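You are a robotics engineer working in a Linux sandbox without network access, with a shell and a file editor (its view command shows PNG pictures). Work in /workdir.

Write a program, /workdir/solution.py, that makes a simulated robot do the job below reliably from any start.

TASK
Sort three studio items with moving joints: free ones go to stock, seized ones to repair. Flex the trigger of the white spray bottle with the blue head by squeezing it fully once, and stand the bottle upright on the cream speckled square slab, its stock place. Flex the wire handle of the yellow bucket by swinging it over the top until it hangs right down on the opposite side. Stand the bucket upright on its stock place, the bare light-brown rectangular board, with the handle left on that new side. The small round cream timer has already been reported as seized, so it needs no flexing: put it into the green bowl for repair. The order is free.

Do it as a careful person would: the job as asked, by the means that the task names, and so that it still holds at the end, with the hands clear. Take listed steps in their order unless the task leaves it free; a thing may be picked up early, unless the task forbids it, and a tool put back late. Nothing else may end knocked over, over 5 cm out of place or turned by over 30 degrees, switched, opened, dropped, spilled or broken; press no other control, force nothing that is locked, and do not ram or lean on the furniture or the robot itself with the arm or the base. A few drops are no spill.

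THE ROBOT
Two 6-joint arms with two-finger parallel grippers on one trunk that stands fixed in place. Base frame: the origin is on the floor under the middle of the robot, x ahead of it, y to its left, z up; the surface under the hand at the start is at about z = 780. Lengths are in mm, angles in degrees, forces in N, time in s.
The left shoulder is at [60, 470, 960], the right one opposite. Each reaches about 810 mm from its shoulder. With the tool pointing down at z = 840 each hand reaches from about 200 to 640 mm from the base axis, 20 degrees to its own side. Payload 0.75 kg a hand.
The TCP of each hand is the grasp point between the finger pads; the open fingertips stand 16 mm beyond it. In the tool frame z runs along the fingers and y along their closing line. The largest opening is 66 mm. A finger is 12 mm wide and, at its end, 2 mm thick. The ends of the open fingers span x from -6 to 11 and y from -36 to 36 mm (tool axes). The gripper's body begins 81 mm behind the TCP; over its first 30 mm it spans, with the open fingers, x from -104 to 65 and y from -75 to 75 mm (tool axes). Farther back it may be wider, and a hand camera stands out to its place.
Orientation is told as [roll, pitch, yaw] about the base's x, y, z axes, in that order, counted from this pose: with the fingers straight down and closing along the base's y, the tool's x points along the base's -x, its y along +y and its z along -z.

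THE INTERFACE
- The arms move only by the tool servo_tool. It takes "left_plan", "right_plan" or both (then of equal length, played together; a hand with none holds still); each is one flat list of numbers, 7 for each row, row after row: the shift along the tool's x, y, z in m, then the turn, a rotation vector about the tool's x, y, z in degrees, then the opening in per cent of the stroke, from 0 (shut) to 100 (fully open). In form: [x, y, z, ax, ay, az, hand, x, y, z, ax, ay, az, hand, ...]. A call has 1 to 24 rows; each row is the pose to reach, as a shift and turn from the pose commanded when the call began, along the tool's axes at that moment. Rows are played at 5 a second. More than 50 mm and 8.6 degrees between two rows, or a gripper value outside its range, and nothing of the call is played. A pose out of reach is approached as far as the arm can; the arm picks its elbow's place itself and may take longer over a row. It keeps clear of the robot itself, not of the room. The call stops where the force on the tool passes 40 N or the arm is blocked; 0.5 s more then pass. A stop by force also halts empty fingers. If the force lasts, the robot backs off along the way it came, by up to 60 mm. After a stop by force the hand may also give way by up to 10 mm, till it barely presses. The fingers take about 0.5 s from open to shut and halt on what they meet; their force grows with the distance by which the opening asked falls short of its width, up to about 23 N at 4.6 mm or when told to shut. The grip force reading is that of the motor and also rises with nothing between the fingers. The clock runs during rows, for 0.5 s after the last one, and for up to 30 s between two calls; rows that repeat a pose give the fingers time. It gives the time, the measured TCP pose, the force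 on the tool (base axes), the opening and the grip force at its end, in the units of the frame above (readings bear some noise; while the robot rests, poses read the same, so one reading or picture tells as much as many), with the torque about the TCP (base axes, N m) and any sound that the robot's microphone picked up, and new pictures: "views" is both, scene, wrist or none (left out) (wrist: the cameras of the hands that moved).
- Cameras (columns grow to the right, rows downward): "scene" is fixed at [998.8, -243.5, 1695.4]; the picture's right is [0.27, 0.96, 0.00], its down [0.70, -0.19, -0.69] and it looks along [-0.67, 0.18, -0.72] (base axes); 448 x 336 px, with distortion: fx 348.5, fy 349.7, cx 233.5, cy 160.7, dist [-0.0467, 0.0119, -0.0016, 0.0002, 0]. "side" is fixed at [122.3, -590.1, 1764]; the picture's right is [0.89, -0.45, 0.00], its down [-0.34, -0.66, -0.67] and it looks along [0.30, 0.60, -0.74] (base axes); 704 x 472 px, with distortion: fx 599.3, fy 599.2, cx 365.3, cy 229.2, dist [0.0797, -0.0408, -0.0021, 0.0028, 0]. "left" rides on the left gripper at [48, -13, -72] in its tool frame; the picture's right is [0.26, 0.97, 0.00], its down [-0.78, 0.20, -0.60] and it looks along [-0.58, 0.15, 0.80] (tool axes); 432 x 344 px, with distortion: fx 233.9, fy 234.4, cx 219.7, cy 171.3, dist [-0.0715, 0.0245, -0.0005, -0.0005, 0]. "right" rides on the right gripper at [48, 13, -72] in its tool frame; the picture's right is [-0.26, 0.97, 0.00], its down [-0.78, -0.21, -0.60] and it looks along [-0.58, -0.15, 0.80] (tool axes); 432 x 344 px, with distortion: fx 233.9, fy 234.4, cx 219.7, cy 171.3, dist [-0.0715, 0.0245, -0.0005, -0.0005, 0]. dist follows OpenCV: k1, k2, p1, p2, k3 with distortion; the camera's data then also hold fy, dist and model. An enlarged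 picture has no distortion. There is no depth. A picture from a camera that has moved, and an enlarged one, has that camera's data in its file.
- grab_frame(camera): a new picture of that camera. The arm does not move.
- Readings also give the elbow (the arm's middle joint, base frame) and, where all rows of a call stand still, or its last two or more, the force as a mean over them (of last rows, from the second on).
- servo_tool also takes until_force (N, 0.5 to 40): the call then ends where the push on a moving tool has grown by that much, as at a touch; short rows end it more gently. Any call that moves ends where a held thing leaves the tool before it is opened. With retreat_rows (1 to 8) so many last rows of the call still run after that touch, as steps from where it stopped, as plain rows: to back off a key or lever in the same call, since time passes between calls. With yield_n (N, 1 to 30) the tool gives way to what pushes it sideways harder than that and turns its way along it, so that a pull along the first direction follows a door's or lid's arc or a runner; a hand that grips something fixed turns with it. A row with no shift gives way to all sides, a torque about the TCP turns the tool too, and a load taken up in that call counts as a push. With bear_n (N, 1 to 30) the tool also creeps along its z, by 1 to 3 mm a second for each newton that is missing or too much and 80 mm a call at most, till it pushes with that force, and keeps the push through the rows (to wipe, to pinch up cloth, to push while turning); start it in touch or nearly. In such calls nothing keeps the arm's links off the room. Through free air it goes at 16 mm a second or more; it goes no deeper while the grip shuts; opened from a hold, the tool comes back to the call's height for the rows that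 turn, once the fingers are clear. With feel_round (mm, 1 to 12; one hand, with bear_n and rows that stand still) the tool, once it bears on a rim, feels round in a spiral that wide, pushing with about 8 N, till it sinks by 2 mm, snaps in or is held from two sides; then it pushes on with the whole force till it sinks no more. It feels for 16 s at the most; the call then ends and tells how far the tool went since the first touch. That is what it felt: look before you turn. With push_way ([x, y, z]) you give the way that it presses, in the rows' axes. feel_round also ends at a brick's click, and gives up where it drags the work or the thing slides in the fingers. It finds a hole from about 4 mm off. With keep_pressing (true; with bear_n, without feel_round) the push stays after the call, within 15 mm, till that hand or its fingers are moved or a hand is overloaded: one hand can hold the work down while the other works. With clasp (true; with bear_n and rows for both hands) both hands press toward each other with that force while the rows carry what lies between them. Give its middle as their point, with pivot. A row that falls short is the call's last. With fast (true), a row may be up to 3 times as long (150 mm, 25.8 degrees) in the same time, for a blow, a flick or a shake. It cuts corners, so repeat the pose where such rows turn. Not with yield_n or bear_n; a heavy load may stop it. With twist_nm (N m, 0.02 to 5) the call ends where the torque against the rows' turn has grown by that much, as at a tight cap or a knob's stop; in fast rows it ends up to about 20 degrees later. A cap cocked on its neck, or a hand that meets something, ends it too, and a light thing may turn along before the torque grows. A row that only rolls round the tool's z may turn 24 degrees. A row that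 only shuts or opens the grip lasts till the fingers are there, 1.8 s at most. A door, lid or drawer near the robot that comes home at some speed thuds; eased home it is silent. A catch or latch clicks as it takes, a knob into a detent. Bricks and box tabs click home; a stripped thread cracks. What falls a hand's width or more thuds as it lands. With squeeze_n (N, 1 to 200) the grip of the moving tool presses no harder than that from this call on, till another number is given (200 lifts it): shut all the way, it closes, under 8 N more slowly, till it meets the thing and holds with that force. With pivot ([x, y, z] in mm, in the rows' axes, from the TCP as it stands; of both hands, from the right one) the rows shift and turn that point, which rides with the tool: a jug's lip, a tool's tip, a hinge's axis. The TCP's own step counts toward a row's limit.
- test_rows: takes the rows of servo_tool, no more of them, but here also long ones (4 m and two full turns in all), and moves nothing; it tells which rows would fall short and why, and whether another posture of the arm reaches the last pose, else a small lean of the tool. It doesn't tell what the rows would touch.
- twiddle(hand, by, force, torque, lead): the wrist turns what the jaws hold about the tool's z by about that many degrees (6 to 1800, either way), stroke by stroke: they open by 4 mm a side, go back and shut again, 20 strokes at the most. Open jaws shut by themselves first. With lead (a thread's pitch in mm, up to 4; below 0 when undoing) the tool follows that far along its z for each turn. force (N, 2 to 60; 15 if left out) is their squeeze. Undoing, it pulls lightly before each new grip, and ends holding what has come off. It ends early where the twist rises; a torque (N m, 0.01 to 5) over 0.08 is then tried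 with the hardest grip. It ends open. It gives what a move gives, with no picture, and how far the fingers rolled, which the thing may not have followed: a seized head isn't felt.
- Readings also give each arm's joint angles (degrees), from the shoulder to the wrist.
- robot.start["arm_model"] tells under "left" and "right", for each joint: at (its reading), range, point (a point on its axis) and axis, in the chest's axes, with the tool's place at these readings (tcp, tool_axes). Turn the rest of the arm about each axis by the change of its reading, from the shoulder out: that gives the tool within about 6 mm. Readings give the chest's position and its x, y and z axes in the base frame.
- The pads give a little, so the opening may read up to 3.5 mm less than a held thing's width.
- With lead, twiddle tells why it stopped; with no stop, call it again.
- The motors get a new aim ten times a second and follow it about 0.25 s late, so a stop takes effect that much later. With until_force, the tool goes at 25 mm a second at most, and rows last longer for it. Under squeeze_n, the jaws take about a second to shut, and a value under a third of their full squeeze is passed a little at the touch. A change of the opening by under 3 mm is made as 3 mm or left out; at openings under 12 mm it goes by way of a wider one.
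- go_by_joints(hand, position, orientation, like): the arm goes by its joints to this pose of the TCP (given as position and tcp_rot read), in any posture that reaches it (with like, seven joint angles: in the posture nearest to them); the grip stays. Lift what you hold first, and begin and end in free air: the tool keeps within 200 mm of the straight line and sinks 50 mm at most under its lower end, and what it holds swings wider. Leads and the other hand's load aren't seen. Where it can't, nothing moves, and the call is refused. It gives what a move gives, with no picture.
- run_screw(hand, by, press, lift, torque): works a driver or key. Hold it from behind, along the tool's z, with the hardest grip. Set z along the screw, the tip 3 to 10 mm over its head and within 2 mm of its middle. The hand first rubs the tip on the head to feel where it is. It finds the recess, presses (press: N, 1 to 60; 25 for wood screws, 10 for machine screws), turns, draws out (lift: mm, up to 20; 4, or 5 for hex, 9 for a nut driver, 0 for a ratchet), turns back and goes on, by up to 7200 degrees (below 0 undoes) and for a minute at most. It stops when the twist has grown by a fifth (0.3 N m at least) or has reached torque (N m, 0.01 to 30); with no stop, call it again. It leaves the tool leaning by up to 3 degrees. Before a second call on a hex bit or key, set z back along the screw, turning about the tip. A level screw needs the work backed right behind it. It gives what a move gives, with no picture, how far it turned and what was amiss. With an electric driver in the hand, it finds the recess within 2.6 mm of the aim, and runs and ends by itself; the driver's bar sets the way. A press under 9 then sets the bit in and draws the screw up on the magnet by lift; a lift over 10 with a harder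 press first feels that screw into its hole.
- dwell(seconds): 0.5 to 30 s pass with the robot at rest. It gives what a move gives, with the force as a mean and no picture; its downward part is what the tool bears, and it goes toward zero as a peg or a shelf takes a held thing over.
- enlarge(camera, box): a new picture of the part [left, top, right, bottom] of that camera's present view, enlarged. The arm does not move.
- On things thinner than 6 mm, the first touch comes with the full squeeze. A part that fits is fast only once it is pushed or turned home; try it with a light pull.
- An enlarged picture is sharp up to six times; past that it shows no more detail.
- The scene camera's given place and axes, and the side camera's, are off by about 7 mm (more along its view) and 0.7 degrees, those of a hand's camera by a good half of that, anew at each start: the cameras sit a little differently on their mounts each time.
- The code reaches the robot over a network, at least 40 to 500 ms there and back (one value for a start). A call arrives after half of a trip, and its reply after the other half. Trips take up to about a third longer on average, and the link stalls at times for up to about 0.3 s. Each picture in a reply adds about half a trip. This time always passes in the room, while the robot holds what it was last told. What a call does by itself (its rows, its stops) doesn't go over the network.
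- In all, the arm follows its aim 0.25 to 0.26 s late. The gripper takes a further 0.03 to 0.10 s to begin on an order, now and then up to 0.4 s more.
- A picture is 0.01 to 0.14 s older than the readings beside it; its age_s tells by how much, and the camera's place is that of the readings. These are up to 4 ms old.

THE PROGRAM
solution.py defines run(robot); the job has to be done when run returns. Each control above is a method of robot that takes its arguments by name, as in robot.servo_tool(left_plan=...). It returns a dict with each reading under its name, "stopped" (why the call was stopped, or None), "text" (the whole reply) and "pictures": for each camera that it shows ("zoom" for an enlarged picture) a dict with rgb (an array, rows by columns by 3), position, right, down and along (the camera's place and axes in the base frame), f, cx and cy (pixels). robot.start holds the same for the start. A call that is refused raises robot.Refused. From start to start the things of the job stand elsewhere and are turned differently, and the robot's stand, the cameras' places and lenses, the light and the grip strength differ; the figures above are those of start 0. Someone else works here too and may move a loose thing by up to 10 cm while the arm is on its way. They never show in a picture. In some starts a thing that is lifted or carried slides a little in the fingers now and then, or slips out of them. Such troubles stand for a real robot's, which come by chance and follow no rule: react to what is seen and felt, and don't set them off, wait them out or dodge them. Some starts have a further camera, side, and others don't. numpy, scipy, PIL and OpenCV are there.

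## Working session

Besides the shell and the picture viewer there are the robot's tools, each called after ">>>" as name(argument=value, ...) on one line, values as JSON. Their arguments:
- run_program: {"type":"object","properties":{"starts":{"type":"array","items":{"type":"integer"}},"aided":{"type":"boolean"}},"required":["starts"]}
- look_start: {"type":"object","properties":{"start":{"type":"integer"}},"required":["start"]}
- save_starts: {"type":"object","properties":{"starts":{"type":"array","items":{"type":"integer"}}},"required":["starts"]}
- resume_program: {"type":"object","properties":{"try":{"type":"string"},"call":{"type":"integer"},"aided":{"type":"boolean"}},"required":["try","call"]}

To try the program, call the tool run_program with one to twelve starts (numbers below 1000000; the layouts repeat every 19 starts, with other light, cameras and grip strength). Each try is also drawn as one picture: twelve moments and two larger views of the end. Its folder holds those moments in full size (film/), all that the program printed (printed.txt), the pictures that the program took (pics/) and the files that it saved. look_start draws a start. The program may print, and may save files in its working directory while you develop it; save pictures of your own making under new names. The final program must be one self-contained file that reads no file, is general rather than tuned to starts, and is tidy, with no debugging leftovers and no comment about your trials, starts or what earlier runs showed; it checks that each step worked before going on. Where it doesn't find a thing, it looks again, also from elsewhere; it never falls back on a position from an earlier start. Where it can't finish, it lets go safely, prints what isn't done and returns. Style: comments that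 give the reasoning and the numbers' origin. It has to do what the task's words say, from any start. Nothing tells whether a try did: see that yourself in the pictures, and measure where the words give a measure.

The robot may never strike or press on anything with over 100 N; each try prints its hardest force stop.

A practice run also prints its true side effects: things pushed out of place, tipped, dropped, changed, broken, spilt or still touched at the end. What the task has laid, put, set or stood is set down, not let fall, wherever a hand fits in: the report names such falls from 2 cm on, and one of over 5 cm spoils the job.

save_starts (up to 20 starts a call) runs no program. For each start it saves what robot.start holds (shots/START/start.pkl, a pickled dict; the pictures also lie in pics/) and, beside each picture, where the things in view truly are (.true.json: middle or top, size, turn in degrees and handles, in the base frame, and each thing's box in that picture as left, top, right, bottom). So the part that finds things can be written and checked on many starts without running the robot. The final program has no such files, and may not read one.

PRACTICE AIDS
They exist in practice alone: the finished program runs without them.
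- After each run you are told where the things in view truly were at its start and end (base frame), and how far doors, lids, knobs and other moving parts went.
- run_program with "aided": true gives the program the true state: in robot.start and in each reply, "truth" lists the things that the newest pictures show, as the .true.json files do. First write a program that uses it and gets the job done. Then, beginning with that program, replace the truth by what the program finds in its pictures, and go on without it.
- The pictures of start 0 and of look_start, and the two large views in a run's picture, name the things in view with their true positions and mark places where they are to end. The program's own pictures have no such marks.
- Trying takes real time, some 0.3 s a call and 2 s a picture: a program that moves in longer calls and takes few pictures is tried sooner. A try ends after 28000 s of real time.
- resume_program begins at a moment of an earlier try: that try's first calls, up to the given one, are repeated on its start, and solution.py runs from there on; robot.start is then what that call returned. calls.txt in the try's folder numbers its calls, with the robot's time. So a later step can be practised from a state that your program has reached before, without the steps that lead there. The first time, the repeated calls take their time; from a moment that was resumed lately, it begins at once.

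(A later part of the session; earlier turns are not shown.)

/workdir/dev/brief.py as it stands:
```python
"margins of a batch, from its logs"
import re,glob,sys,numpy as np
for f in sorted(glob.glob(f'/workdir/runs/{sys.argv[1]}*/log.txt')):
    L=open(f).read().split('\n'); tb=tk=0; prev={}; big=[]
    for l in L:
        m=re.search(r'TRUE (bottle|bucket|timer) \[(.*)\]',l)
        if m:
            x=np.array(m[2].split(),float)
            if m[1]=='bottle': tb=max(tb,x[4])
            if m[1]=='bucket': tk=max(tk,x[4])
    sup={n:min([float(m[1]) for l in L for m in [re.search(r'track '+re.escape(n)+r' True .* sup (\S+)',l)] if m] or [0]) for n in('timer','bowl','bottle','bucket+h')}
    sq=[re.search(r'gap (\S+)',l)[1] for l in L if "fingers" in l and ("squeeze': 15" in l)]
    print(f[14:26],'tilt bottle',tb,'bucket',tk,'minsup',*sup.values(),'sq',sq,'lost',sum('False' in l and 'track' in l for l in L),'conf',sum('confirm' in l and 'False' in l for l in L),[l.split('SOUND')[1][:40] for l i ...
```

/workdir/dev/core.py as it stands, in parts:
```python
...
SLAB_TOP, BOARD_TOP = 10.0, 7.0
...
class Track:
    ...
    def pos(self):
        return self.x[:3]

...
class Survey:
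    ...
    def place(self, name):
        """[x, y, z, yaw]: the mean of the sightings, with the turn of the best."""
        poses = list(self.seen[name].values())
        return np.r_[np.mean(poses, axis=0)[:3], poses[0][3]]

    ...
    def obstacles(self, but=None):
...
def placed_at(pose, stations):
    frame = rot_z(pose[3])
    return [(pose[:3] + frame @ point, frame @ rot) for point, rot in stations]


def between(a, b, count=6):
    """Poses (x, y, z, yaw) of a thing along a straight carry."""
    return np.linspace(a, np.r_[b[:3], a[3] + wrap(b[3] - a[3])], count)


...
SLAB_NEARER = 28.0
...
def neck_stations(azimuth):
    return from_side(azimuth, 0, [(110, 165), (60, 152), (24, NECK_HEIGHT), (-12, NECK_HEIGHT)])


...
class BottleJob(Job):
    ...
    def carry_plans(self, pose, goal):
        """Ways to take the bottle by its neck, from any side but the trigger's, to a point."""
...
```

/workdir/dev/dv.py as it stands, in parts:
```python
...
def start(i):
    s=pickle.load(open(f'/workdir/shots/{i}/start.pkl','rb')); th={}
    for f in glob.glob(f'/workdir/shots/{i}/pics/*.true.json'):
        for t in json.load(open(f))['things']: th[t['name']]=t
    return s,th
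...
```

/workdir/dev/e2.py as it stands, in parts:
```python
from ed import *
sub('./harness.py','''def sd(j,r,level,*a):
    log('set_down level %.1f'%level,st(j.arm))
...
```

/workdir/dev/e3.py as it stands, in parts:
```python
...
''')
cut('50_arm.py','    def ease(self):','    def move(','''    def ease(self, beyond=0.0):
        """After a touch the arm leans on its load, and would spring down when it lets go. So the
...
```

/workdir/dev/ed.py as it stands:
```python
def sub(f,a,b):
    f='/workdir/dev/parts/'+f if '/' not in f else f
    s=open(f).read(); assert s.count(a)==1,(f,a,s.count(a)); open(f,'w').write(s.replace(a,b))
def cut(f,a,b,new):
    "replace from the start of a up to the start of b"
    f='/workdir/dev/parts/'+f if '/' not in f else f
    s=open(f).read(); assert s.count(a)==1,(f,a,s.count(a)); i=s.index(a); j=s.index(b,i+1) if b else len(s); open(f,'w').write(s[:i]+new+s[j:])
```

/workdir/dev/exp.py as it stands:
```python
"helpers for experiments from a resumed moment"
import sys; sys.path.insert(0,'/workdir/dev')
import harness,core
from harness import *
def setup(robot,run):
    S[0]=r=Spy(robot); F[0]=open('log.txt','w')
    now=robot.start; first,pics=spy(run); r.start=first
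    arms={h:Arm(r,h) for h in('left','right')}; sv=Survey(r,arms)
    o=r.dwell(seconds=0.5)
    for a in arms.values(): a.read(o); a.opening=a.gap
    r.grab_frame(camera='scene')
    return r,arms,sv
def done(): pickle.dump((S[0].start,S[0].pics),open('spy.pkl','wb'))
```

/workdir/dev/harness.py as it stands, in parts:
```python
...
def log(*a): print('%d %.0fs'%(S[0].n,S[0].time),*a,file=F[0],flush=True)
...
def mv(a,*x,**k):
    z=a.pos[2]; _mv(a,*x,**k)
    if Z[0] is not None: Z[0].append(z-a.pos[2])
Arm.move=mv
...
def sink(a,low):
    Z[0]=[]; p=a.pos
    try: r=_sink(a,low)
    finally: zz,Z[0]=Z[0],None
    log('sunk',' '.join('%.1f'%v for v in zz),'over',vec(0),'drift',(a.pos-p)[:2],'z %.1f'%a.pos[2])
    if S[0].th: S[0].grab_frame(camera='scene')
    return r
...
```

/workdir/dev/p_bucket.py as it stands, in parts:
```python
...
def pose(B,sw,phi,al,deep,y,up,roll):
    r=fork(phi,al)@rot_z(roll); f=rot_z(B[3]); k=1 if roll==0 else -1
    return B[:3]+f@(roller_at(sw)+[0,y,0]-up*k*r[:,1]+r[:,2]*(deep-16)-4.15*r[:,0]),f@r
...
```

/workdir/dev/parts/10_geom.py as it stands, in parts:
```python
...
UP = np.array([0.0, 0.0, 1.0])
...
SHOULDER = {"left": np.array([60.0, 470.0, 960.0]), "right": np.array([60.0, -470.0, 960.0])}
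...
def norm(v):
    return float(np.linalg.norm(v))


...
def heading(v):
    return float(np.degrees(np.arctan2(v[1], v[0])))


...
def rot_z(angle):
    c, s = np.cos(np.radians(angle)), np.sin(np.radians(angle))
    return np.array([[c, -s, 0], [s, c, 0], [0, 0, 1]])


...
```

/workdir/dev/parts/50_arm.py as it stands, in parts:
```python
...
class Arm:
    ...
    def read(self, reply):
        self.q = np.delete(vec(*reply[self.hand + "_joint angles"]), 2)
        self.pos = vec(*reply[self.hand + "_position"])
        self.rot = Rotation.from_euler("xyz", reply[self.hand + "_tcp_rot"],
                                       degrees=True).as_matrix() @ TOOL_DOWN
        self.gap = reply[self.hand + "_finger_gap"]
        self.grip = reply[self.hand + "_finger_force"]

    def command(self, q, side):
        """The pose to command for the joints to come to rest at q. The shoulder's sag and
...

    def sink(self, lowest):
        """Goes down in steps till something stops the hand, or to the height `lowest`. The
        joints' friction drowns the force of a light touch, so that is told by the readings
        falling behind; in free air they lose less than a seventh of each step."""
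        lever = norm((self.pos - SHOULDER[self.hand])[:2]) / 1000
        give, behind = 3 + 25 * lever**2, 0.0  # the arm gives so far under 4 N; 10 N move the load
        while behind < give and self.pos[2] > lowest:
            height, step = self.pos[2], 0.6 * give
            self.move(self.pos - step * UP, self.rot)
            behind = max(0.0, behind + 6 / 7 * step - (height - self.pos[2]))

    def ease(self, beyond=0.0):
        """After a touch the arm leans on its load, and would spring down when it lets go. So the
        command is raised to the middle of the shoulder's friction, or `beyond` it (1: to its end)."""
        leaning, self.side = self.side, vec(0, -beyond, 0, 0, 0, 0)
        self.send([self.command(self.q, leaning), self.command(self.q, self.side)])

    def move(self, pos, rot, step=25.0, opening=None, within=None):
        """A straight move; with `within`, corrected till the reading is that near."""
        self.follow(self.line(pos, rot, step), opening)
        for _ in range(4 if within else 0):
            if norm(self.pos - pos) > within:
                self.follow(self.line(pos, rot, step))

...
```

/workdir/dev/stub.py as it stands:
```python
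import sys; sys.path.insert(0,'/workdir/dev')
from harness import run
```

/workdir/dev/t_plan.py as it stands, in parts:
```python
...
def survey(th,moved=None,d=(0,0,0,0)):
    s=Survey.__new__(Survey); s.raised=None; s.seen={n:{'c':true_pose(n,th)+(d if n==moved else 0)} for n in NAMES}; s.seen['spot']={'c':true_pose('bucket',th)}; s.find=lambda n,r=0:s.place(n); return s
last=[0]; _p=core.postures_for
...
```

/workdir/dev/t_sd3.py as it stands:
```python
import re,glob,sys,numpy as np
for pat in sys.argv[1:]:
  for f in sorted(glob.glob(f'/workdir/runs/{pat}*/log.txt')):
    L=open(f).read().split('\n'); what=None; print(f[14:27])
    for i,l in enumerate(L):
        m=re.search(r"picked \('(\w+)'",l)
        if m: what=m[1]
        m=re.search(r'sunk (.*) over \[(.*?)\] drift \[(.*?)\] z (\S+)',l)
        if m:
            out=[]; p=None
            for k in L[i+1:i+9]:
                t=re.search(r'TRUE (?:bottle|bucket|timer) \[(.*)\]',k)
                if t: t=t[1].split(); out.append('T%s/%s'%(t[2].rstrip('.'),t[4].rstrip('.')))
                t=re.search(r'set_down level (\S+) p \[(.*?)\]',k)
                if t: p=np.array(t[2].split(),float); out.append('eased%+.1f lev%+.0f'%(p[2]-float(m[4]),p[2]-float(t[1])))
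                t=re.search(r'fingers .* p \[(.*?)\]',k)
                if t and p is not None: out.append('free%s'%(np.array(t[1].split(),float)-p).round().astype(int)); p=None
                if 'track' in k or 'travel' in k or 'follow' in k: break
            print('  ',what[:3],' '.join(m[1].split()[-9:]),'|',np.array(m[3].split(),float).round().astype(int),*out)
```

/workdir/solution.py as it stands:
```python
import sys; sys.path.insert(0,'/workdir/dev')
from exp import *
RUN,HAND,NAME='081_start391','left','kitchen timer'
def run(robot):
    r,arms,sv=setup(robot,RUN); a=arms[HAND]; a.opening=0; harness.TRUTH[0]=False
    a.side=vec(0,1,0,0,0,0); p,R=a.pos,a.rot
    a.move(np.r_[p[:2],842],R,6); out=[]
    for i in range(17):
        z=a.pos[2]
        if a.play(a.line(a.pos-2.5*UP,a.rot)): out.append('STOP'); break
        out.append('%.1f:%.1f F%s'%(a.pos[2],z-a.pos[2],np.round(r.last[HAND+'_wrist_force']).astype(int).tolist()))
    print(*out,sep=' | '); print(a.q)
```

>>> resume_program(try="081_start391", call=54, aided=false)

```text
start 391: the program ran to its end; ended at 60 s after 20 calls; force stops 0; side effects: timer is still touched; picture: runs/084_start391/film.png
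truly, at the start (base frame, mm): kitchen timer middle [267.0, 285.0, 797.0], turned -44.0 degrees; scrap bowl middle [271.0, 427.0, 806.0], turned 3.0 degrees; reclaim bucket handle middle [297.0, -190.0, 1018.0], turned to 93.0 degrees (shut 93.0, open -93.0); trigger of the water sprayer middle [520.0, 142.0, 939.0], turned to -0.0 degrees (shut 0.0, open 22.0); water sprayer middle [520.0, 113.0, 882.0], turned -90.0 degrees; kiln shelf middle [479.0, 397.0, 785.0], turned 160.0 degrees; reclaim bucket middle [430.0, -190.0, 912.0], turned -90.0 degrees; spare board middle [350.0, 70.0, 783.0], turned -90.0 degrees; dial middle [267.0, 285.0, 828.0], turned to 0.0 degrees (shut 0.0, open 355.0); pat of clay middle [553.0, -446.0, 800.0], turned -2.0 degrees
truly, at the end (base frame, mm): kitchen timer middle [276.0, 430.0, 804.0], turned -18.0 degrees; scrap bowl middle [273.0, 427.0, 806.0], turned 2.0 degrees; reclaim bucket handle middle [297.0, -190.0, 1018.0], turned to 93.0 degrees (shut 93.0, open -93.0); trigger of the water sprayer middle [520.0, 142.0, 939.0], turned to -0.0 degrees (shut 0.0, open 22.0); water sprayer middle [520.0, 113.0, 882.0], turned -90.0 degrees; kiln shelf middle [479.0, 397.0, 785.0], turned 160.0 degrees; reclaim bucket middle [430.0, -190.0, 912.0], turned -90.0 degrees; spare board middle [350.0, 70.0, 783.0], turned -90.0 degrees; dial middle [276.0, 430.0, 835.0], turned to 0.0 degrees (shut 0.0, open 355.0); clay scrap middle [629.0, 475.0, 783.0], turned -90.0 degrees; clay scrap middle [658.0, 495.0, 792.0], turned -87.0 degrees; paper pattern middle [670.0, 340.0, 781.0], its own corners [[541.0, 377.0, 780.0], [618.0, 219.0, 780.0], [789.0, 302.0, 786.0], [727.0, 430.0, 787.0]], 100% lying open; clay scrap middle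 [670.0, 497.0, 783.0], turned -90.0 degrees; clay scrap middle [697.0, 458.0, 783.0], turned -90.0 degrees; clay scrap middle [698.0, 501.0, 790.0], turned -90.0 degrees; clay scrap middle [699.0, 528.0, 783.0], turned -90.0 degrees
truly, parts that move: reclaim bucket handle turns from 93 (shut) to -93 (open) degrees: 93 at the start, 93 to 93 on the way, 93 at the end; trigger of the water sprayer turns from 0 (shut) to 22 (open) degrees: -0 at the start, -0 to -0 on the way, -0 at the end; dial turns from 0 (shut) to 355 (open) degrees: 0 at the start, 0 to 0 on the way, 0 at the end
843.5:2.7 F[3, 2, 6] | 840.7:2.8 F[2, 0, 7] | 839.1:1.6 F[2, 0, 8] | 836.3:2.8 F[1, -2, 7] | 834.2:2.1 F[2, -1, 6] | 831.3:2.9 F[2, 0, 8] | 829.0:2.3 F[2, -1, 8] | 826.6:2.4 F[2, -2, 7] | 824.3:2.3 F[2, -1, 7] | 823.1:1.2 F[2, -2, 10] | 822.0:1.1 F[-2, -1, 18] | 821.4:0.6 F[-4, 0, 26] | 819.4:2.0 F[-2, -1, 28] | 817.1:2.3 F[-1, 0, 28] | 815.6:1.5 F[-2, 0, 27] | 813.0:2.6 F[0, -1, 28] | 810.5:2.5 F[1, -2, 29]
[ 12.2  -2.9 150.4  -3.5  27.9   1.2]
```

```bash
cd /workdir/dev; cat > e1.py <<'EOF'
from ed import *
cut('50_arm.py','    def sink(self, lowest):','    def ease(self','''    def sink(self, lowest):
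        """Goes down in steps till something stops the hand, or to the height `lowest`. A folded
        arm is stiff (6 N for each mm), and a touch shows in the force. A stretched one is soft
        (3 mm for each newton) and its friction drowns that, but the readings stop following."""
        lever = norm((self.pos - SHOULDER[self.hand])[:2]) / 1000
        step, stalls, free = min(5.5, 2 + 15 * lever**2), 0, np.inf
        while stalls < 2 and self.pos[2] > lowest:
            height = self.pos[2]
            self.move(self.pos - step * UP, self.rot)
            stalls = stalls + 1 if abs(height - self.pos[2]) < step / 4 else 0
            free = min(free, self.force[2])
            if self.q[2] > 80 and self.force[2] > free + 7:  # in free air it varies by 2 or 3 N
                return

''')
sub('50_arm.py','''        self.grip = reply[self.hand + "_finger_force"]
''','''        self.grip = reply[self.hand + "_finger_force"]
        self.force = reply[self.hand + "_wrist_force"]
''')
sub('./harness.py',"Z[0].append(z-a.pos[2])","Z[0].append((z-a.pos[2],a.force[2]))")
sub('./harness.py',"' '.join('%.1f'%v for v in zz)","' '.join('%.1f:%.0f'%v for v in zz)")
sub('./harness.py',"""    finally: zz,Z[0]=Z[0],None
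    log('sunk'""","""    finally:
      zz,Z[0]=Z[0],None
      log('sunk'""")
sub('./harness.py',"'z %.1f'%a.pos[2])","'z %.1f'%a.pos[2],'elbow %.0f'%a.q[2])")
EOF
PYTHONPATH=. python3 e1.py; sh build.sh; sed -i "s/print('  ',what\[:3\],/print('  ',what[:3],l.split()[-1],/; s/split()\[-9:\]/split()[-7:]/" t_sd3.py; cat t_plan.py | head -50; grep -n "RANGE\|LIMITS" -A2 parts/10_geom.py | head -20; grep -h "set_down" ../runs/083_start{381,400}/log.txt | cut -c1-120
```

```text
from dv import *
import core,sys
class A:
    def __init__(s,h): s.hand=h
arms={h:A(h) for h in('left','right')}
def survey(th,moved=None,d=(0,0,0,0)):
    s=Survey.__new__(Survey); s.raised=None; s.seen={n:{'c':true_pose(n,th)+(d if n==moved else 0)} for n in NAMES}; s.seen['spot']={'c':true_pose('bucket',th)}; s.find=lambda n,r=0:s.place(n); return s
last=[0]; _p=core.postures_for
def pf(h,p,spare,o): last[0]=spare; return _p(h,p,spare,o)
core.postures_for=pf
def bucket(s,side=-1):
    s.seen['bottle']={'c':s.place('slab')}; s.seen.pop('timer'); j=BucketJob(arms,s); pose=s.place('bucket'); j.yaw=pose[3]; j.side=side; out=''
    for _ in range(3):
      try:
        r=j.side!=1 and j.swing_plan(pose)
        if r: out+='S(%s %d %d %d %s %d sp%d)'%(r[0].hand[0],*r[3:],last[0]); j.side=1
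        else: r=j.rim_plan(pose); out+='R(%s %d %s %d)'%(r[0].hand[0],r[2][3]-pose[3],*r[-2:])
        pose=j.stood_on(r[-2],pose[3]+r[-1])
        if j.side==1 and r[-2]=='board': break
      except Trouble: return out+'NONE'
    return out
if __name__=='__main__':
  for i in (0,1,2,4,7,11):
    _,th=start(i); t=time.time()
    print(i,[bucket(survey(th),side) for side in(-1,0,1)],'%.1fs'%(time.time()-t))
    print('   moved',[bucket(survey(th,'bucket',vec(*d,0,0))) for d in((100,0),(-100,0),(0,100),(0,-100),(-70,-70))])
    print('   moved,1',[bucket(survey(th,'bucket',vec(*d,0,a)),1) for d,a in(((100,0),0),((-40,130),-15),((-80,260),-35),((-60,280),-55))])
    print('   board',[bucket(survey(th,'board',vec(*d,0,0))) for d in((100,0),(0,100),(70,70),(-70,70))],'%.1fs'%(time.time()-t))
86 94s set_down level 823.0 p [340.6 272.7 823.5] q [ 36.  13. 123.  -3.  41.   4.] gap 61.0 grip 29.8
194 261s set_down level 929.8 p [518.3 162.5 941.6] q [ 52.  64.  43. -26. -16.  27.] gap 27.5 grip 30.2
314 405s set_down level 1177.7 p [ 409.3 -127.9 1171. ] q [ 50.  -5.  90. -20.  44. -19.] gap 17.0 grip 30.4
80 64s set_down level 822.3 p [339.2 271.9 822.9] q [ 36.  13. 124.  -3.  40.   4.] gap 60.9 grip 24.9
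173 185s set_down level 929.5 p [519.7 162.9 933.6] q [ 52.  66.  42. -30. -18.  31.] gap 27.5 grip 25.1
295 286s set_down level 1178.7 p [ 409.  -128.2 1170.6] q [ 47.  -5.  90. -10.  43. -30.] gap 16.8 grip 24.5
```

```bash
cd /workdir/dev; sed -n '/^def inverse/,/^def /p' parts/10_geom.py | head -50; grep -n "JOINT_\|STOPS" parts/10_geom.py | head; cat > t_el.py <<'EOF'
from t_plan import *
def plans(s,j,pose,spot):
    out=[]
    for arm,az,q0,end in j.carry_plans(pose,spot):
        sp=last[0]; st=neck_stations(az)
        way=[placed_at(p,st)[-1] for p in between(pose,end)]
        path=_p(arm.hand,placed_at(pose,st)+way+placed_at(end,st[::-1]),sp,s.obstacles(but='bottle'))
        out.append((arm.hand[0],az,round(end[3]-pose[3]),sp,round(min(q[2] for q in path))))
    return out
for i in list(range(19)):
    _,th=start(i); s=survey(th); s.seen.pop('timer'); j=BottleJob(arms,s); pose=s.place('bottle'); slab=s.place('slab')
    spot=slab[:3]+rot_z(heading(slab))@(-SLAB_NEARER,0,SLAB_TOP); P=plans(s,j,pose,spot)
    print(i,pose[:2].round(),spot[:2].round(),P[:1],max(P,key=lambda p:p[-1]) if P else None)
EOF
python3 t_el.py
```

```text
def inverse(hand, pos, rot, spare=0.0):
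    """The elbow-up joint angles (two wrist postures at most) that reach a pose, with
    `spare` degrees left to every joint's stop and to the straight elbow."""
    s = SENSE[hand]
    w = pos - rot[:, 2] * WRIST_TO_TCP - SHOULDER[hand]
    cos_bend = (w @ w - UPPER_ARM**2 - FOREARM**2) / (2 * UPPER_ARM * FOREARM)
    if abs(cos_bend) >= np.cos(np.radians(3 * spare)):
        return []
    bend = np.arccos(cos_bend)
    lean = np.arctan2(np.hypot(w[0], w[1]), w[2]) - np.arctan2(
        FOREARM * np.sin(bend), UPPER_ARM + FOREARM * cos_bend)
    lean, bend = np.degrees([lean, bend])
    m = (rot_z(heading(w)) @ rot_y(lean + bend)).T @ rot
    found = []
    for k in (1.0, -1.0):
        roll, pitch, spin = np.degrees([np.arctan2(k * m[1, 2], k * m[0, 2]),
                                        k * np.arccos(np.clip(m[2, 2], -1, 1)),
                                        np.arctan2(k * m[2, 1], -k * m[2, 0])])
        q = vec(s * heading(w), lean - SLANT, bend + SLANT, s * roll, pitch, s * spin)
        if np.all(q >= JOINT_MIN + spare) and np.all(q <= JOINT_MAX - spare):
            found.append(q)
    return found


21:JOINT_MIN = np.array([-175.0, -104.0, 2.0, -175.0, -105.0, -175.0])
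22:JOINT_MAX = np.array([175.0, 70.0, 178.0, 175.0, 126.0, 175.0])
95:        if np.all(q >= JOINT_MIN + spare) and np.all(q <= JOINT_MAX - spare):Traceback (most recent call last):
  File "/workdir/dev/t_el.py", line 12, in <module>
    spot=slab[:3]+rot_z(heading(slab))@(-SLAB_NEARER,0,SLAB_TOP); P=plans(s,j,pose,spot)
                                                                    ~~~~~^^^^^^^^^^^^^^^
  File "/workdir/dev/t_el.py", line 7, in plans
    path=_p(arm.hand,placed_at(pose,st)+way+placed_at(end,st[::-1]),sp,s.obstacles(but='bottle'))
         ^^
NameError: name '_p' is not defined. Did you mean: 'sp'?
```

```bash
cd /workdir/dev; sed -i '1a from t_plan import _p' t_el.py; python3 t_el.py
```

```text
0 [570.  50.] [507. 297.] [('l', -88, 0, 12, 71)] ('l', -100, 20, 12, 82)
1 [ 570. -100.] [513. 165.] [('r', -88, 60, 7, 45)] ('r', -100, 60, 7, 46)
2 [520.  50.] [467. 277.] [('l', -88, 0, 12, 80)] ('l', -100, 20, 12, 91)
3 [570.  50.] [529. 320.] [('l', -88, 0, 12, 71)] ('l', -100, 20, 12, 82)
4 [570.   0.] [520. 238.] [('l', -100, 0, 12, 67)] ('l', -100, 0, 12, 67)
5 [570.   0.] [484. 209.] [('l', -100, 0, 12, 67)] ('l', -100, 0, 12, 67)
6 [522.  61.] [466. 286.] [('l', -88, 0, 12, 80)] ('l', -100, 20, 12, 91)
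7 [624. -83.] [578. 181.] [] None
8 [570.  50.] [485. 257.] [('l', -88, 0, 12, 71)] ('l', -100, 0, 12, 82)
9 [520.  50.] [470. 275.] [('l', -88, 0, 12, 80)] ('l', -100, 20, 12, 91)
10 [520.  50.] [502. 256.] [('l', -88, 0, 12, 80)] ('l', -100, 0, 12, 91)
11 [520. 100.] [457. 379.] [('l', -88, 20, 12, 93)] ('l', -100, 40, 12, 102)
12 [526.  29.] [475. 301.] [('l', -88, 20, 12, 80)] ('l', -100, 20, 12, 90)
13 [520.  50.] [509. 271.] [('l', -88, 0, 12, 80)] ('l', -100, 0, 12, 91)
14 [570.   0.] [529. 252.] [('l', -100, 0, 12, 67)] ('l', -100, 0, 12, 67)
15 [570.  50.] [521. 293.] [('l', -88, 0, 12, 71)] ('l', -100, 20, 12, 82)
16 [570.  50.] [485. 257.] [('l', -88, 0, 12, 71)] ('l', -100, 0, 12, 82)
17 [520.  50.] [486. 265.] [('l', -88, 0, 12, 80)] ('l', -100, 20, 12, 91)
18 [ 570. -100.] [464. 136.] [('r', -88, 40, 12, 67)] ('r', -88, 60, 12, 70)
```

```bash
cd /workdir/dev; python3 -c "import harness"; cp stub.py ../solution.py
```

```text
(no output)
```

>>> run_program(starts=[391,410,381,397,387], aided=true)

```text
start 391: the program ran to its end; ended at 336 s after 338 calls; force stops 0; side effects: none; picture: runs/085_start391/film.png
truly, at the start (base frame, mm): kitchen timer middle [267.0, 285.0, 797.0], turned -44.0 degrees; scrap bowl middle [271.0, 427.0, 806.0], turned 3.0 degrees; reclaim bucket handle middle [297.0, -190.0, 1018.0], turned to 93.0 degrees (shut 93.0, open -93.0); trigger of the water sprayer middle [520.0, 142.0, 939.0], turned to -0.0 degrees (shut 0.0, open 22.0); water sprayer middle [520.0, 113.0, 882.0], turned -90.0 degrees; kiln shelf middle [479.0, 397.0, 785.0], turned 160.0 degrees; reclaim bucket middle [430.0, -190.0, 912.0], turned -90.0 degrees; spare board middle [350.0, 70.0, 783.0], turned -90.0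 degrees; dial middle [267.0, 285.0, 828.0], turned to 0.0 degrees (shut 0.0, open 355.0); pat of clay middle [553.0, -446.0, 800.0], turned -2.0 degrees
truly, at the end (base frame, mm): kitchen timer middle [274.0, 429.0, 804.0], turned -15.0 degrees; scrap bowl middle [271.0, 427.0, 806.0], turned 3.0 degrees; reclaim bucket handle middle [481.0, 27.0, 1025.0], turned to -93.0 degrees (shut 93.0, open -93.0); trigger of the water sprayer middle [433.0, 413.0, 949.0], turned to -0.0 degrees (shut 0.0, open 22.0); water sprayer middle [443.0, 385.0, 892.0], turned -71.0 degrees; kiln shelf middle [479.0, 397.0, 785.0], turned 160.0 degrees; reclaim bucket middle [358.0, 77.0, 919.0], turned -112.0 degrees; spare board middle [350.0, 70.0, 783.0], turned -90.0 degrees; dial middle [274.0, 429.0, 835.0], turned to 0.0 degrees (shut 0.0, open 355.0); pat of clay middle [553.0, -446.0, 800.0], turned -2.0 degrees
truly, parts that move: reclaim bucket handle turns from 93 (shut) to -93 (open) degrees: 93 at the start, -93 to 93 on the way, -93 at the end; trigger of the water sprayer turns from 0 (shut) to 22 (open) degrees: -0 at the start, -0 to 22 on the way, -0 at the end; dial turns from 0 (shut) to 355 (open) degrees: 0 at the start, 0 to 0 on the way, 0 at the end
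done: timer into the bowl
done: spray bottle flexed and on the slab
done: bucket handle swung over and bucket on the board

start 410: the program ran to its end; ended at 302 s after 333 calls; force stops 0; side effects: none; picture: runs/085_start410/film.png
truly, at the start (base frame, mm): kitchen timer middle [267.0, 285.0, 797.0], turned -44.0 degrees; scrap bowl middle [271.0, 427.0, 806.0], turned 3.0 degrees; reclaim bucket handle middle [297.0, -190.0, 1018.0], turned to 93.0 degrees (shut 93.0, open -93.0); trigger of the water sprayer middle [520.0, 142.0, 939.0], turned to -0.0 degrees (shut 0.0, open 22.0); water sprayer middle [520.0, 113.0, 882.0], turned -90.0 degrees; kiln shelf middle [479.0, 397.0, 785.0], turned 160.0 degrees; reclaim bucket middle [430.0, -190.0, 912.0], turned -90.0 degrees; spare board middle [350.0, 70.0, 783.0], turned -90.0 degrees; dial middle [267.0, 285.0, 828.0], turned to 0.0 degrees (shut 0.0, open 355.0); pat of clay middle [553.0, -446.0, 800.0], turned -2.0 degrees
truly, at the end (base frame, mm): kitchen timer middle [272.0, 429.0, 804.0], turned -13.0 degrees; scrap bowl middle [271.0, 427.0, 806.0], turned 3.0 degrees; reclaim bucket handle middle [452.0, -10.0, 1025.0], turned to -93.0 degrees (shut 93.0, open -93.0); trigger of the water sprayer middle [435.0, 417.0, 949.0], turned to -0.0 degrees (shut 0.0, open 22.0); water sprayer middle [449.0, 391.0, 892.0], turned -62.0 degrees; kiln shelf middle [479.0, 397.0, 785.0], turned 160.0 degrees; reclaim bucket middle [348.0, 73.0, 919.0], turned -128.0 degrees; spare board middle [350.0, 70.0, 783.0], turned -90.0 degrees; dial middle [272.0, 429.0, 835.0], turned to 0.0 degrees (shut 0.0, open 355.0); pat of clay middle [553.0, -446.0, 800.0], turned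 -2.0 degrees
truly, parts that move: reclaim bucket handle turns from 93 (shut) to -93 (open) degrees: 93 at the start, -93 to 93 on the way, -93 at the end; trigger of the water sprayer turns from 0 (shut) to 22 (open) degrees: -0 at the start, -0 to 22 on the way, -0 at the end; dial turns from 0 (shut) to 355 (open) degrees: 0 at the start, 0 to 0 on the way, 0 at the end
done: timer into the bowl
done: spray bottle flexed and on the slab
done: bucket handle swung over and bucket on the board

start 381: the program ran to its end; ended at 406 s after 316 calls; force stops 0; side effects: none; picture: runs/085_start381/film.png
truly, at the start (base frame, mm): kitchen timer middle [324.0, 93.0, 797.0], turned -142.0 degrees; scrap bowl middle [335.0, 275.0, 806.0], turned -120.0 degrees; reclaim bucket handle middle [347.0, -390.0, 1018.0], turned to 93.0 degrees (shut 93.0, open -93.0); trigger of the water sprayer middle [570.0, -58.0, 939.0], turned to -0.0 degrees (shut 0.0, open 22.0); water sprayer middle [570.0, -87.0, 882.0], turned -90.0 degrees; kiln shelf middle [540.0, 174.0, 785.0], turned -171.0 degrees; reclaim bucket middle [480.0, -390.0, 912.0], turned -90.0 degrees; spare board middle [400.0, -130.0, 783.0], turned -90.0 degrees
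truly, at the end (base frame, mm): kitchen timer middle [337.0, 275.0, 804.0], turned -121.0 degrees; scrap bowl middle [335.0, 275.0, 806.0], turned -120.0 degrees; reclaim bucket handle middle [520.0, -187.0, 1025.0], turned to -93.0 degrees (shut 93.0, open -93.0); trigger of the water sprayer middle [477.0, 195.0, 949.0], turned to -0.0 degrees (shut 0.0, open 22.0); water sprayer middle [502.0, 180.0, 892.0], turned -32.0 degrees; kiln shelf middle [540.0, 174.0, 785.0], turned -171.0 degrees; reclaim bucket middle [402.0, -127.0, 919.0], turned -117.0 degrees; spare board middle [400.0, -130.0, 783.0], turned -90.0 degrees; dial middle [337.0, 275.0, 835.0], turned to 0.0 degrees (shut 0.0, open 355.0)
truly, parts that move: reclaim bucket handle turns from 93 (shut) to -93 (open) degrees: 93 at the start, -93 to 93 on the way, -93 at the end; trigger of the water sprayer turns from 0 (shut) to 22 (open) degrees: -0 at the start, -0 to 22 on the way, -0 at the end; dial turns from 0 (shut) to 355 (open) degrees: 0 at the start, 0 to 0 on the way, 0 at the end
done: timer into the bowl
done: spray bottle flexed and on the slab
done: bucket handle swung over and bucket on the board

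start 397: the program ran to its end; ended at 393 s after 310 calls; force stops 0; side effects: none; picture: runs/085_start397/film.png
truly, at the start (base frame, mm): kitchen timer middle [303.0, 239.0, 797.0], turned 11.0 degrees; scrap bowl middle [282.0, 376.0, 806.0], turned 154.0 degrees; reclaim bucket handle middle [297.0, -240.0, 1018.0], turned to 93.0 degrees (shut 93.0, open -93.0); trigger of the water sprayer middle [520.0, 92.0, 939.0], turned to -0.0 degrees (shut 0.0, open 22.0); water sprayer middle [520.0, 63.0, 882.0], turned -90.0 degrees; kiln shelf middle [511.0, 278.0, 785.0], turned -1.0 degrees; reclaim bucket middle [430.0, -240.0, 912.0], turned -90.0 degrees; spare board middle [350.0, 20.0, 783.0], turned -90.0 degrees; dial middle [303.0, 239.0, 828.0], turned to 0.0 degrees (shut 0.0, open 355.0); pat of clay middle [553.0, -496.0, 800.0], turned -2.0 degrees; pat of clay middle [553.0, -400.0, 800.0], turned -90.0 degrees
truly, at the end (base frame, mm): kitchen timer middle [284.0, 375.0, 804.0], turned 33.0 degrees; scrap bowl middle [282.0, 376.0, 806.0], turned 154.0 degrees; reclaim bucket handle middle [471.0, -46.0, 1025.0], turned to -93.0 degrees (shut 93.0, open -93.0); trigger of the water sprayer middle [485.0, 305.0, 949.0], turned to -0.0 degrees (shut 0.0, open 22.0); water sprayer middle [485.0, 276.0, 892.0], turned -91.0 degrees; kiln shelf middle [511.0, 278.0, 785.0], turned -1.0 degrees; reclaim bucket middle [351.0, 12.0, 919.0], turned -116.0 degrees; spare board middle [350.0, 20.0, 783.0], turned -90.0 degrees; dial middle [284.0, 375.0, 835.0], turned to 0.0 degrees (shut 0.0, open 355.0); pat of clay middle [553.0, -496.0, 800.0], turned -2.0 degrees; pat of clay middle [553.0, -400.0, 800.0], turned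 -90.0 degrees
truly, parts that move: reclaim bucket handle turns from 93 (shut) to -93 (open) degrees: 93 at the start, -93 to 93 on the way, -93 at the end; trigger of the water sprayer turns from 0 (shut) to 22 (open) degrees: -0 at the start, -0 to 22 on the way, -0 at the end; dial turns from 0 (shut) to 355 (open) degrees: 0 at the start, 0 to 0 on the way, 0 at the end; left table drawer slides from 0 (shut) to 330 (open) mm: 0 at the start, 0 to 0 on the way, 0 at the end
done: timer into the bowl
done: spray bottle flexed and on the slab
done: bucket handle swung over and bucket on the board

start 387: the program ran to its end; ended at 469 s after 385 calls; force stops 0; side effects: none; picture: runs/085_start387/film.png
truly, at the start (base frame, mm): kitchen timer middle [390.0, 110.0, 797.0], turned -169.0 degrees; scrap bowl middle [387.0, 283.0, 806.0], turned 55.0 degrees; reclaim bucket handle middle [397.0, -340.0, 1018.0], turned to 93.0 degrees (shut 93.0, open -93.0); trigger of the water sprayer middle [624.0, -41.0, 939.0], turned to -0.0 degrees (shut 0.0, open 22.0); water sprayer middle [624.0, -70.0, 882.0], turned -90.0 degrees; kiln shelf middle [605.0, 189.0, 785.0], turned 8.0 degrees; reclaim bucket middle [530.0, -340.0, 912.0], turned -90.0 degrees; spare board middle [450.0, -80.0, 783.0], turned -90.0 degrees
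truly, at the end (base frame, mm): kitchen timer middle [391.0, 285.0, 804.0], turned -152.0 degrees; scrap bowl middle [388.0, 282.0, 806.0], turned 55.0 degrees; reclaim bucket handle middle [563.0, -157.0, 1025.0], turned to -93.0 degrees (shut 93.0, open -93.0); trigger of the water sprayer middle [584.0, 228.0, 949.0], turned to -0.0 degrees (shut 0.0, open 22.0); water sprayer middle [585.0, 199.0, 892.0], turned -88.0 degrees; kiln shelf middle [605.0, 189.0, 785.0], turned 8.0 degrees; reclaim bucket middle [455.0, -80.0, 919.0], turned -125.0 degrees; spare board middle [450.0, -80.0, 783.0], turned -90.0 degrees; dial middle [391.0, 285.0, 835.0], turned to 0.0 degrees (shut 0.0, open 355.0)
truly, parts that move: reclaim bucket handle turns from 93 (shut) to -93 (open) degrees: 93 at the start, -93 to 93 on the way, -93 at the end; trigger of the water sprayer turns from 0 (shut) to 22 (open) degrees: -0 at the start, -0 to 22 on the way, -0 at the end; dial turns from 0 (shut) to 355 (open) degrees: 0 at the start, 0 to 0 on the way, 0 at the end
done: timer into the bowl
done: spray bottle flexed and on the slab
done: bucket handle swung over and bucket on the board
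```

```bash
cd /workdir/dev; python3 t_sd3.py 085; python3 brief.py 085
```

```text
085_start381/
   tim 123 3.9:6 3.1:5 4.1:5 4.0:6 3.4:6 2.0:11 0.2:19 | [ 2 -1] T804/0 eased+0.3 lev+2 free[0 0 0]
   bot 41 8.2:2 -0.1:8 0.1:8 | [0 0] T893/3 eased-0.1 lev+4 T893/3 free[ 1 -1 -1] T892/0
   han 89 5.7:3 5.9:1 5.4:4 3.5:1 3.0:8 | [2 1] T919/0 eased+0.0 lev-8 free[0 0 0]
085_start387/
   tim 112 3.6:5 5.2:5 4.2:5 3.7:5 3.3:8 0.6:11 1.8:14 | [-1  1] T805/2 eased-0.3 lev-1 free[0 0 0] T804/0
   bot 76 6.9:3 4.2:2 0.0:3 0.1:5 | [1 2] T889/1 eased-0.3 lev+1 free[0 0 2]
   bot 98 6.1:3 7.0:3 5.6:4 4.2:4 0.1:6 0.3:8 | [1 0] T892/1 eased-0.2 lev-8 free[0 0 0] T892/0
   han 71 5.6:8 5.4:6 5.9:7 -0.1:9 -0.1:10 | [-3 -1] T921/1 eased+0.0 lev+2 free[-1  1 -1] T919/0
085_start391/
   tim 149 2.4:7 3.2:7 2.6:6 3.1:7 2.5:7 2.4:10 0.8:20 | [0 0] T804/0 eased+0.0 lev-2 free[1 0 0]
   bot 141 3.5:4 4.4:5 2.1:8 0.4:11 0.2:14 | [ 2 -2] T892/0 eased+0.1 lev+0 free[ 0  0 -2]
   han 45 6.7:13 5.9:12 3.0:12 -0.5:12 0.0:13 | [ 0 -2] T922/2 eased-0.5 lev+1 free[0 0 0] T919/0
085_start397/
   tim 144 1.8:6 3.4:6 3.2:6 2.8:7 2.8:7 3.1:6 1.2:14 | [-1  0] T804/0 eased+0.0 lev+0 free[0 0 0]
   bot 133 4.0:4 3.9:6 0.1:8 0.4:14 | [ 0 -2] T892/1 eased+0.2 lev+4 free[0 0 0]
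   han 67 6.0:8 6.9:9 -0.4:10 0.2:10 | [ 1 -2] T920/0 eased-0.1 lev+3 free[ 0  0 -1]
085_start410/
   tim 149 2.7:7 2.0:7 2.8:7 2.7:6 2.6:7 2.1:11 0.9:18 | [0 0] T804/0 eased+0.0 lev+1 free[0 0 0]
   bot 135 4.3:4 5.0:3 0.6:8 0.2:11 | [0 0] T893/3 eased+0.1 lev+2 free[ 0  0 -1] T892/0
   han 51 5.7:12 5.3:11 1.7:12 -0.6:12 -0.3:8 | [-4 -4] T921/1 eased+0.0 lev+3 free[0 0 0] T919/0
085_start381 tilt bottle 3.0 bucket 1.0 minsup 0.89 0.71 0.49 0.56 sq ['52.2'] lost 0 conf 0 []
085_start387 tilt bottle 1.0 bucket 2.0 minsup 0.5 0.72 0.55 0.54 sq ['51.7'] lost 0 conf 0 []
085_start391 tilt bottle 1.0 bucket 2.0 minsup 0.83 0.68 0.6 0.58 sq ['51.7'] lost 0 conf 1 []
085_start397 tilt bottle 1.0 bucket 1.0 minsup 0.83 0.72 0.58 0.56 sq ['52.3'] lost 0 conf 0 []
085_start410 tilt bottle 3.0 bucket 2.0 minsup 0.77 0.72 0.44 0.56 sq ['51.4'] lost 0 conf 0 []
```

```bash
cd /workdir/dev; cp core.py core_v2.py; cp core.py ../solution.py; python3 -m pyflakes ../solution.py 2>&1 | head; awk 'length>110' ../solution.py | wc -l; wc -l ../solution.py; ls ../runs | sed 's/.*start//' | sort -n | uniq | tr '\n' ' '
```

```text
python3.13: No module named pyflakes
0
1767 ../solution.py
0 1 2 3 4 5 7 11 24 100 101 102 103 104 105 106 107 108 109 110 111 209 213 218 305 307 312 313 314 316 317 318 319 320 321 322 323 324 325 326 327 328 329 330 331 332 333 334 335 336 337 338 339 340 341 342 343 344 345 346 347 348 349 350 351 352 353 354 355 356 357 358 359 360 362 365 368 379 381 383 386 387 388 391 394 397 400 410 2001 2002 2003 2004 2005 2006 2007 2008 2009 2010 
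```

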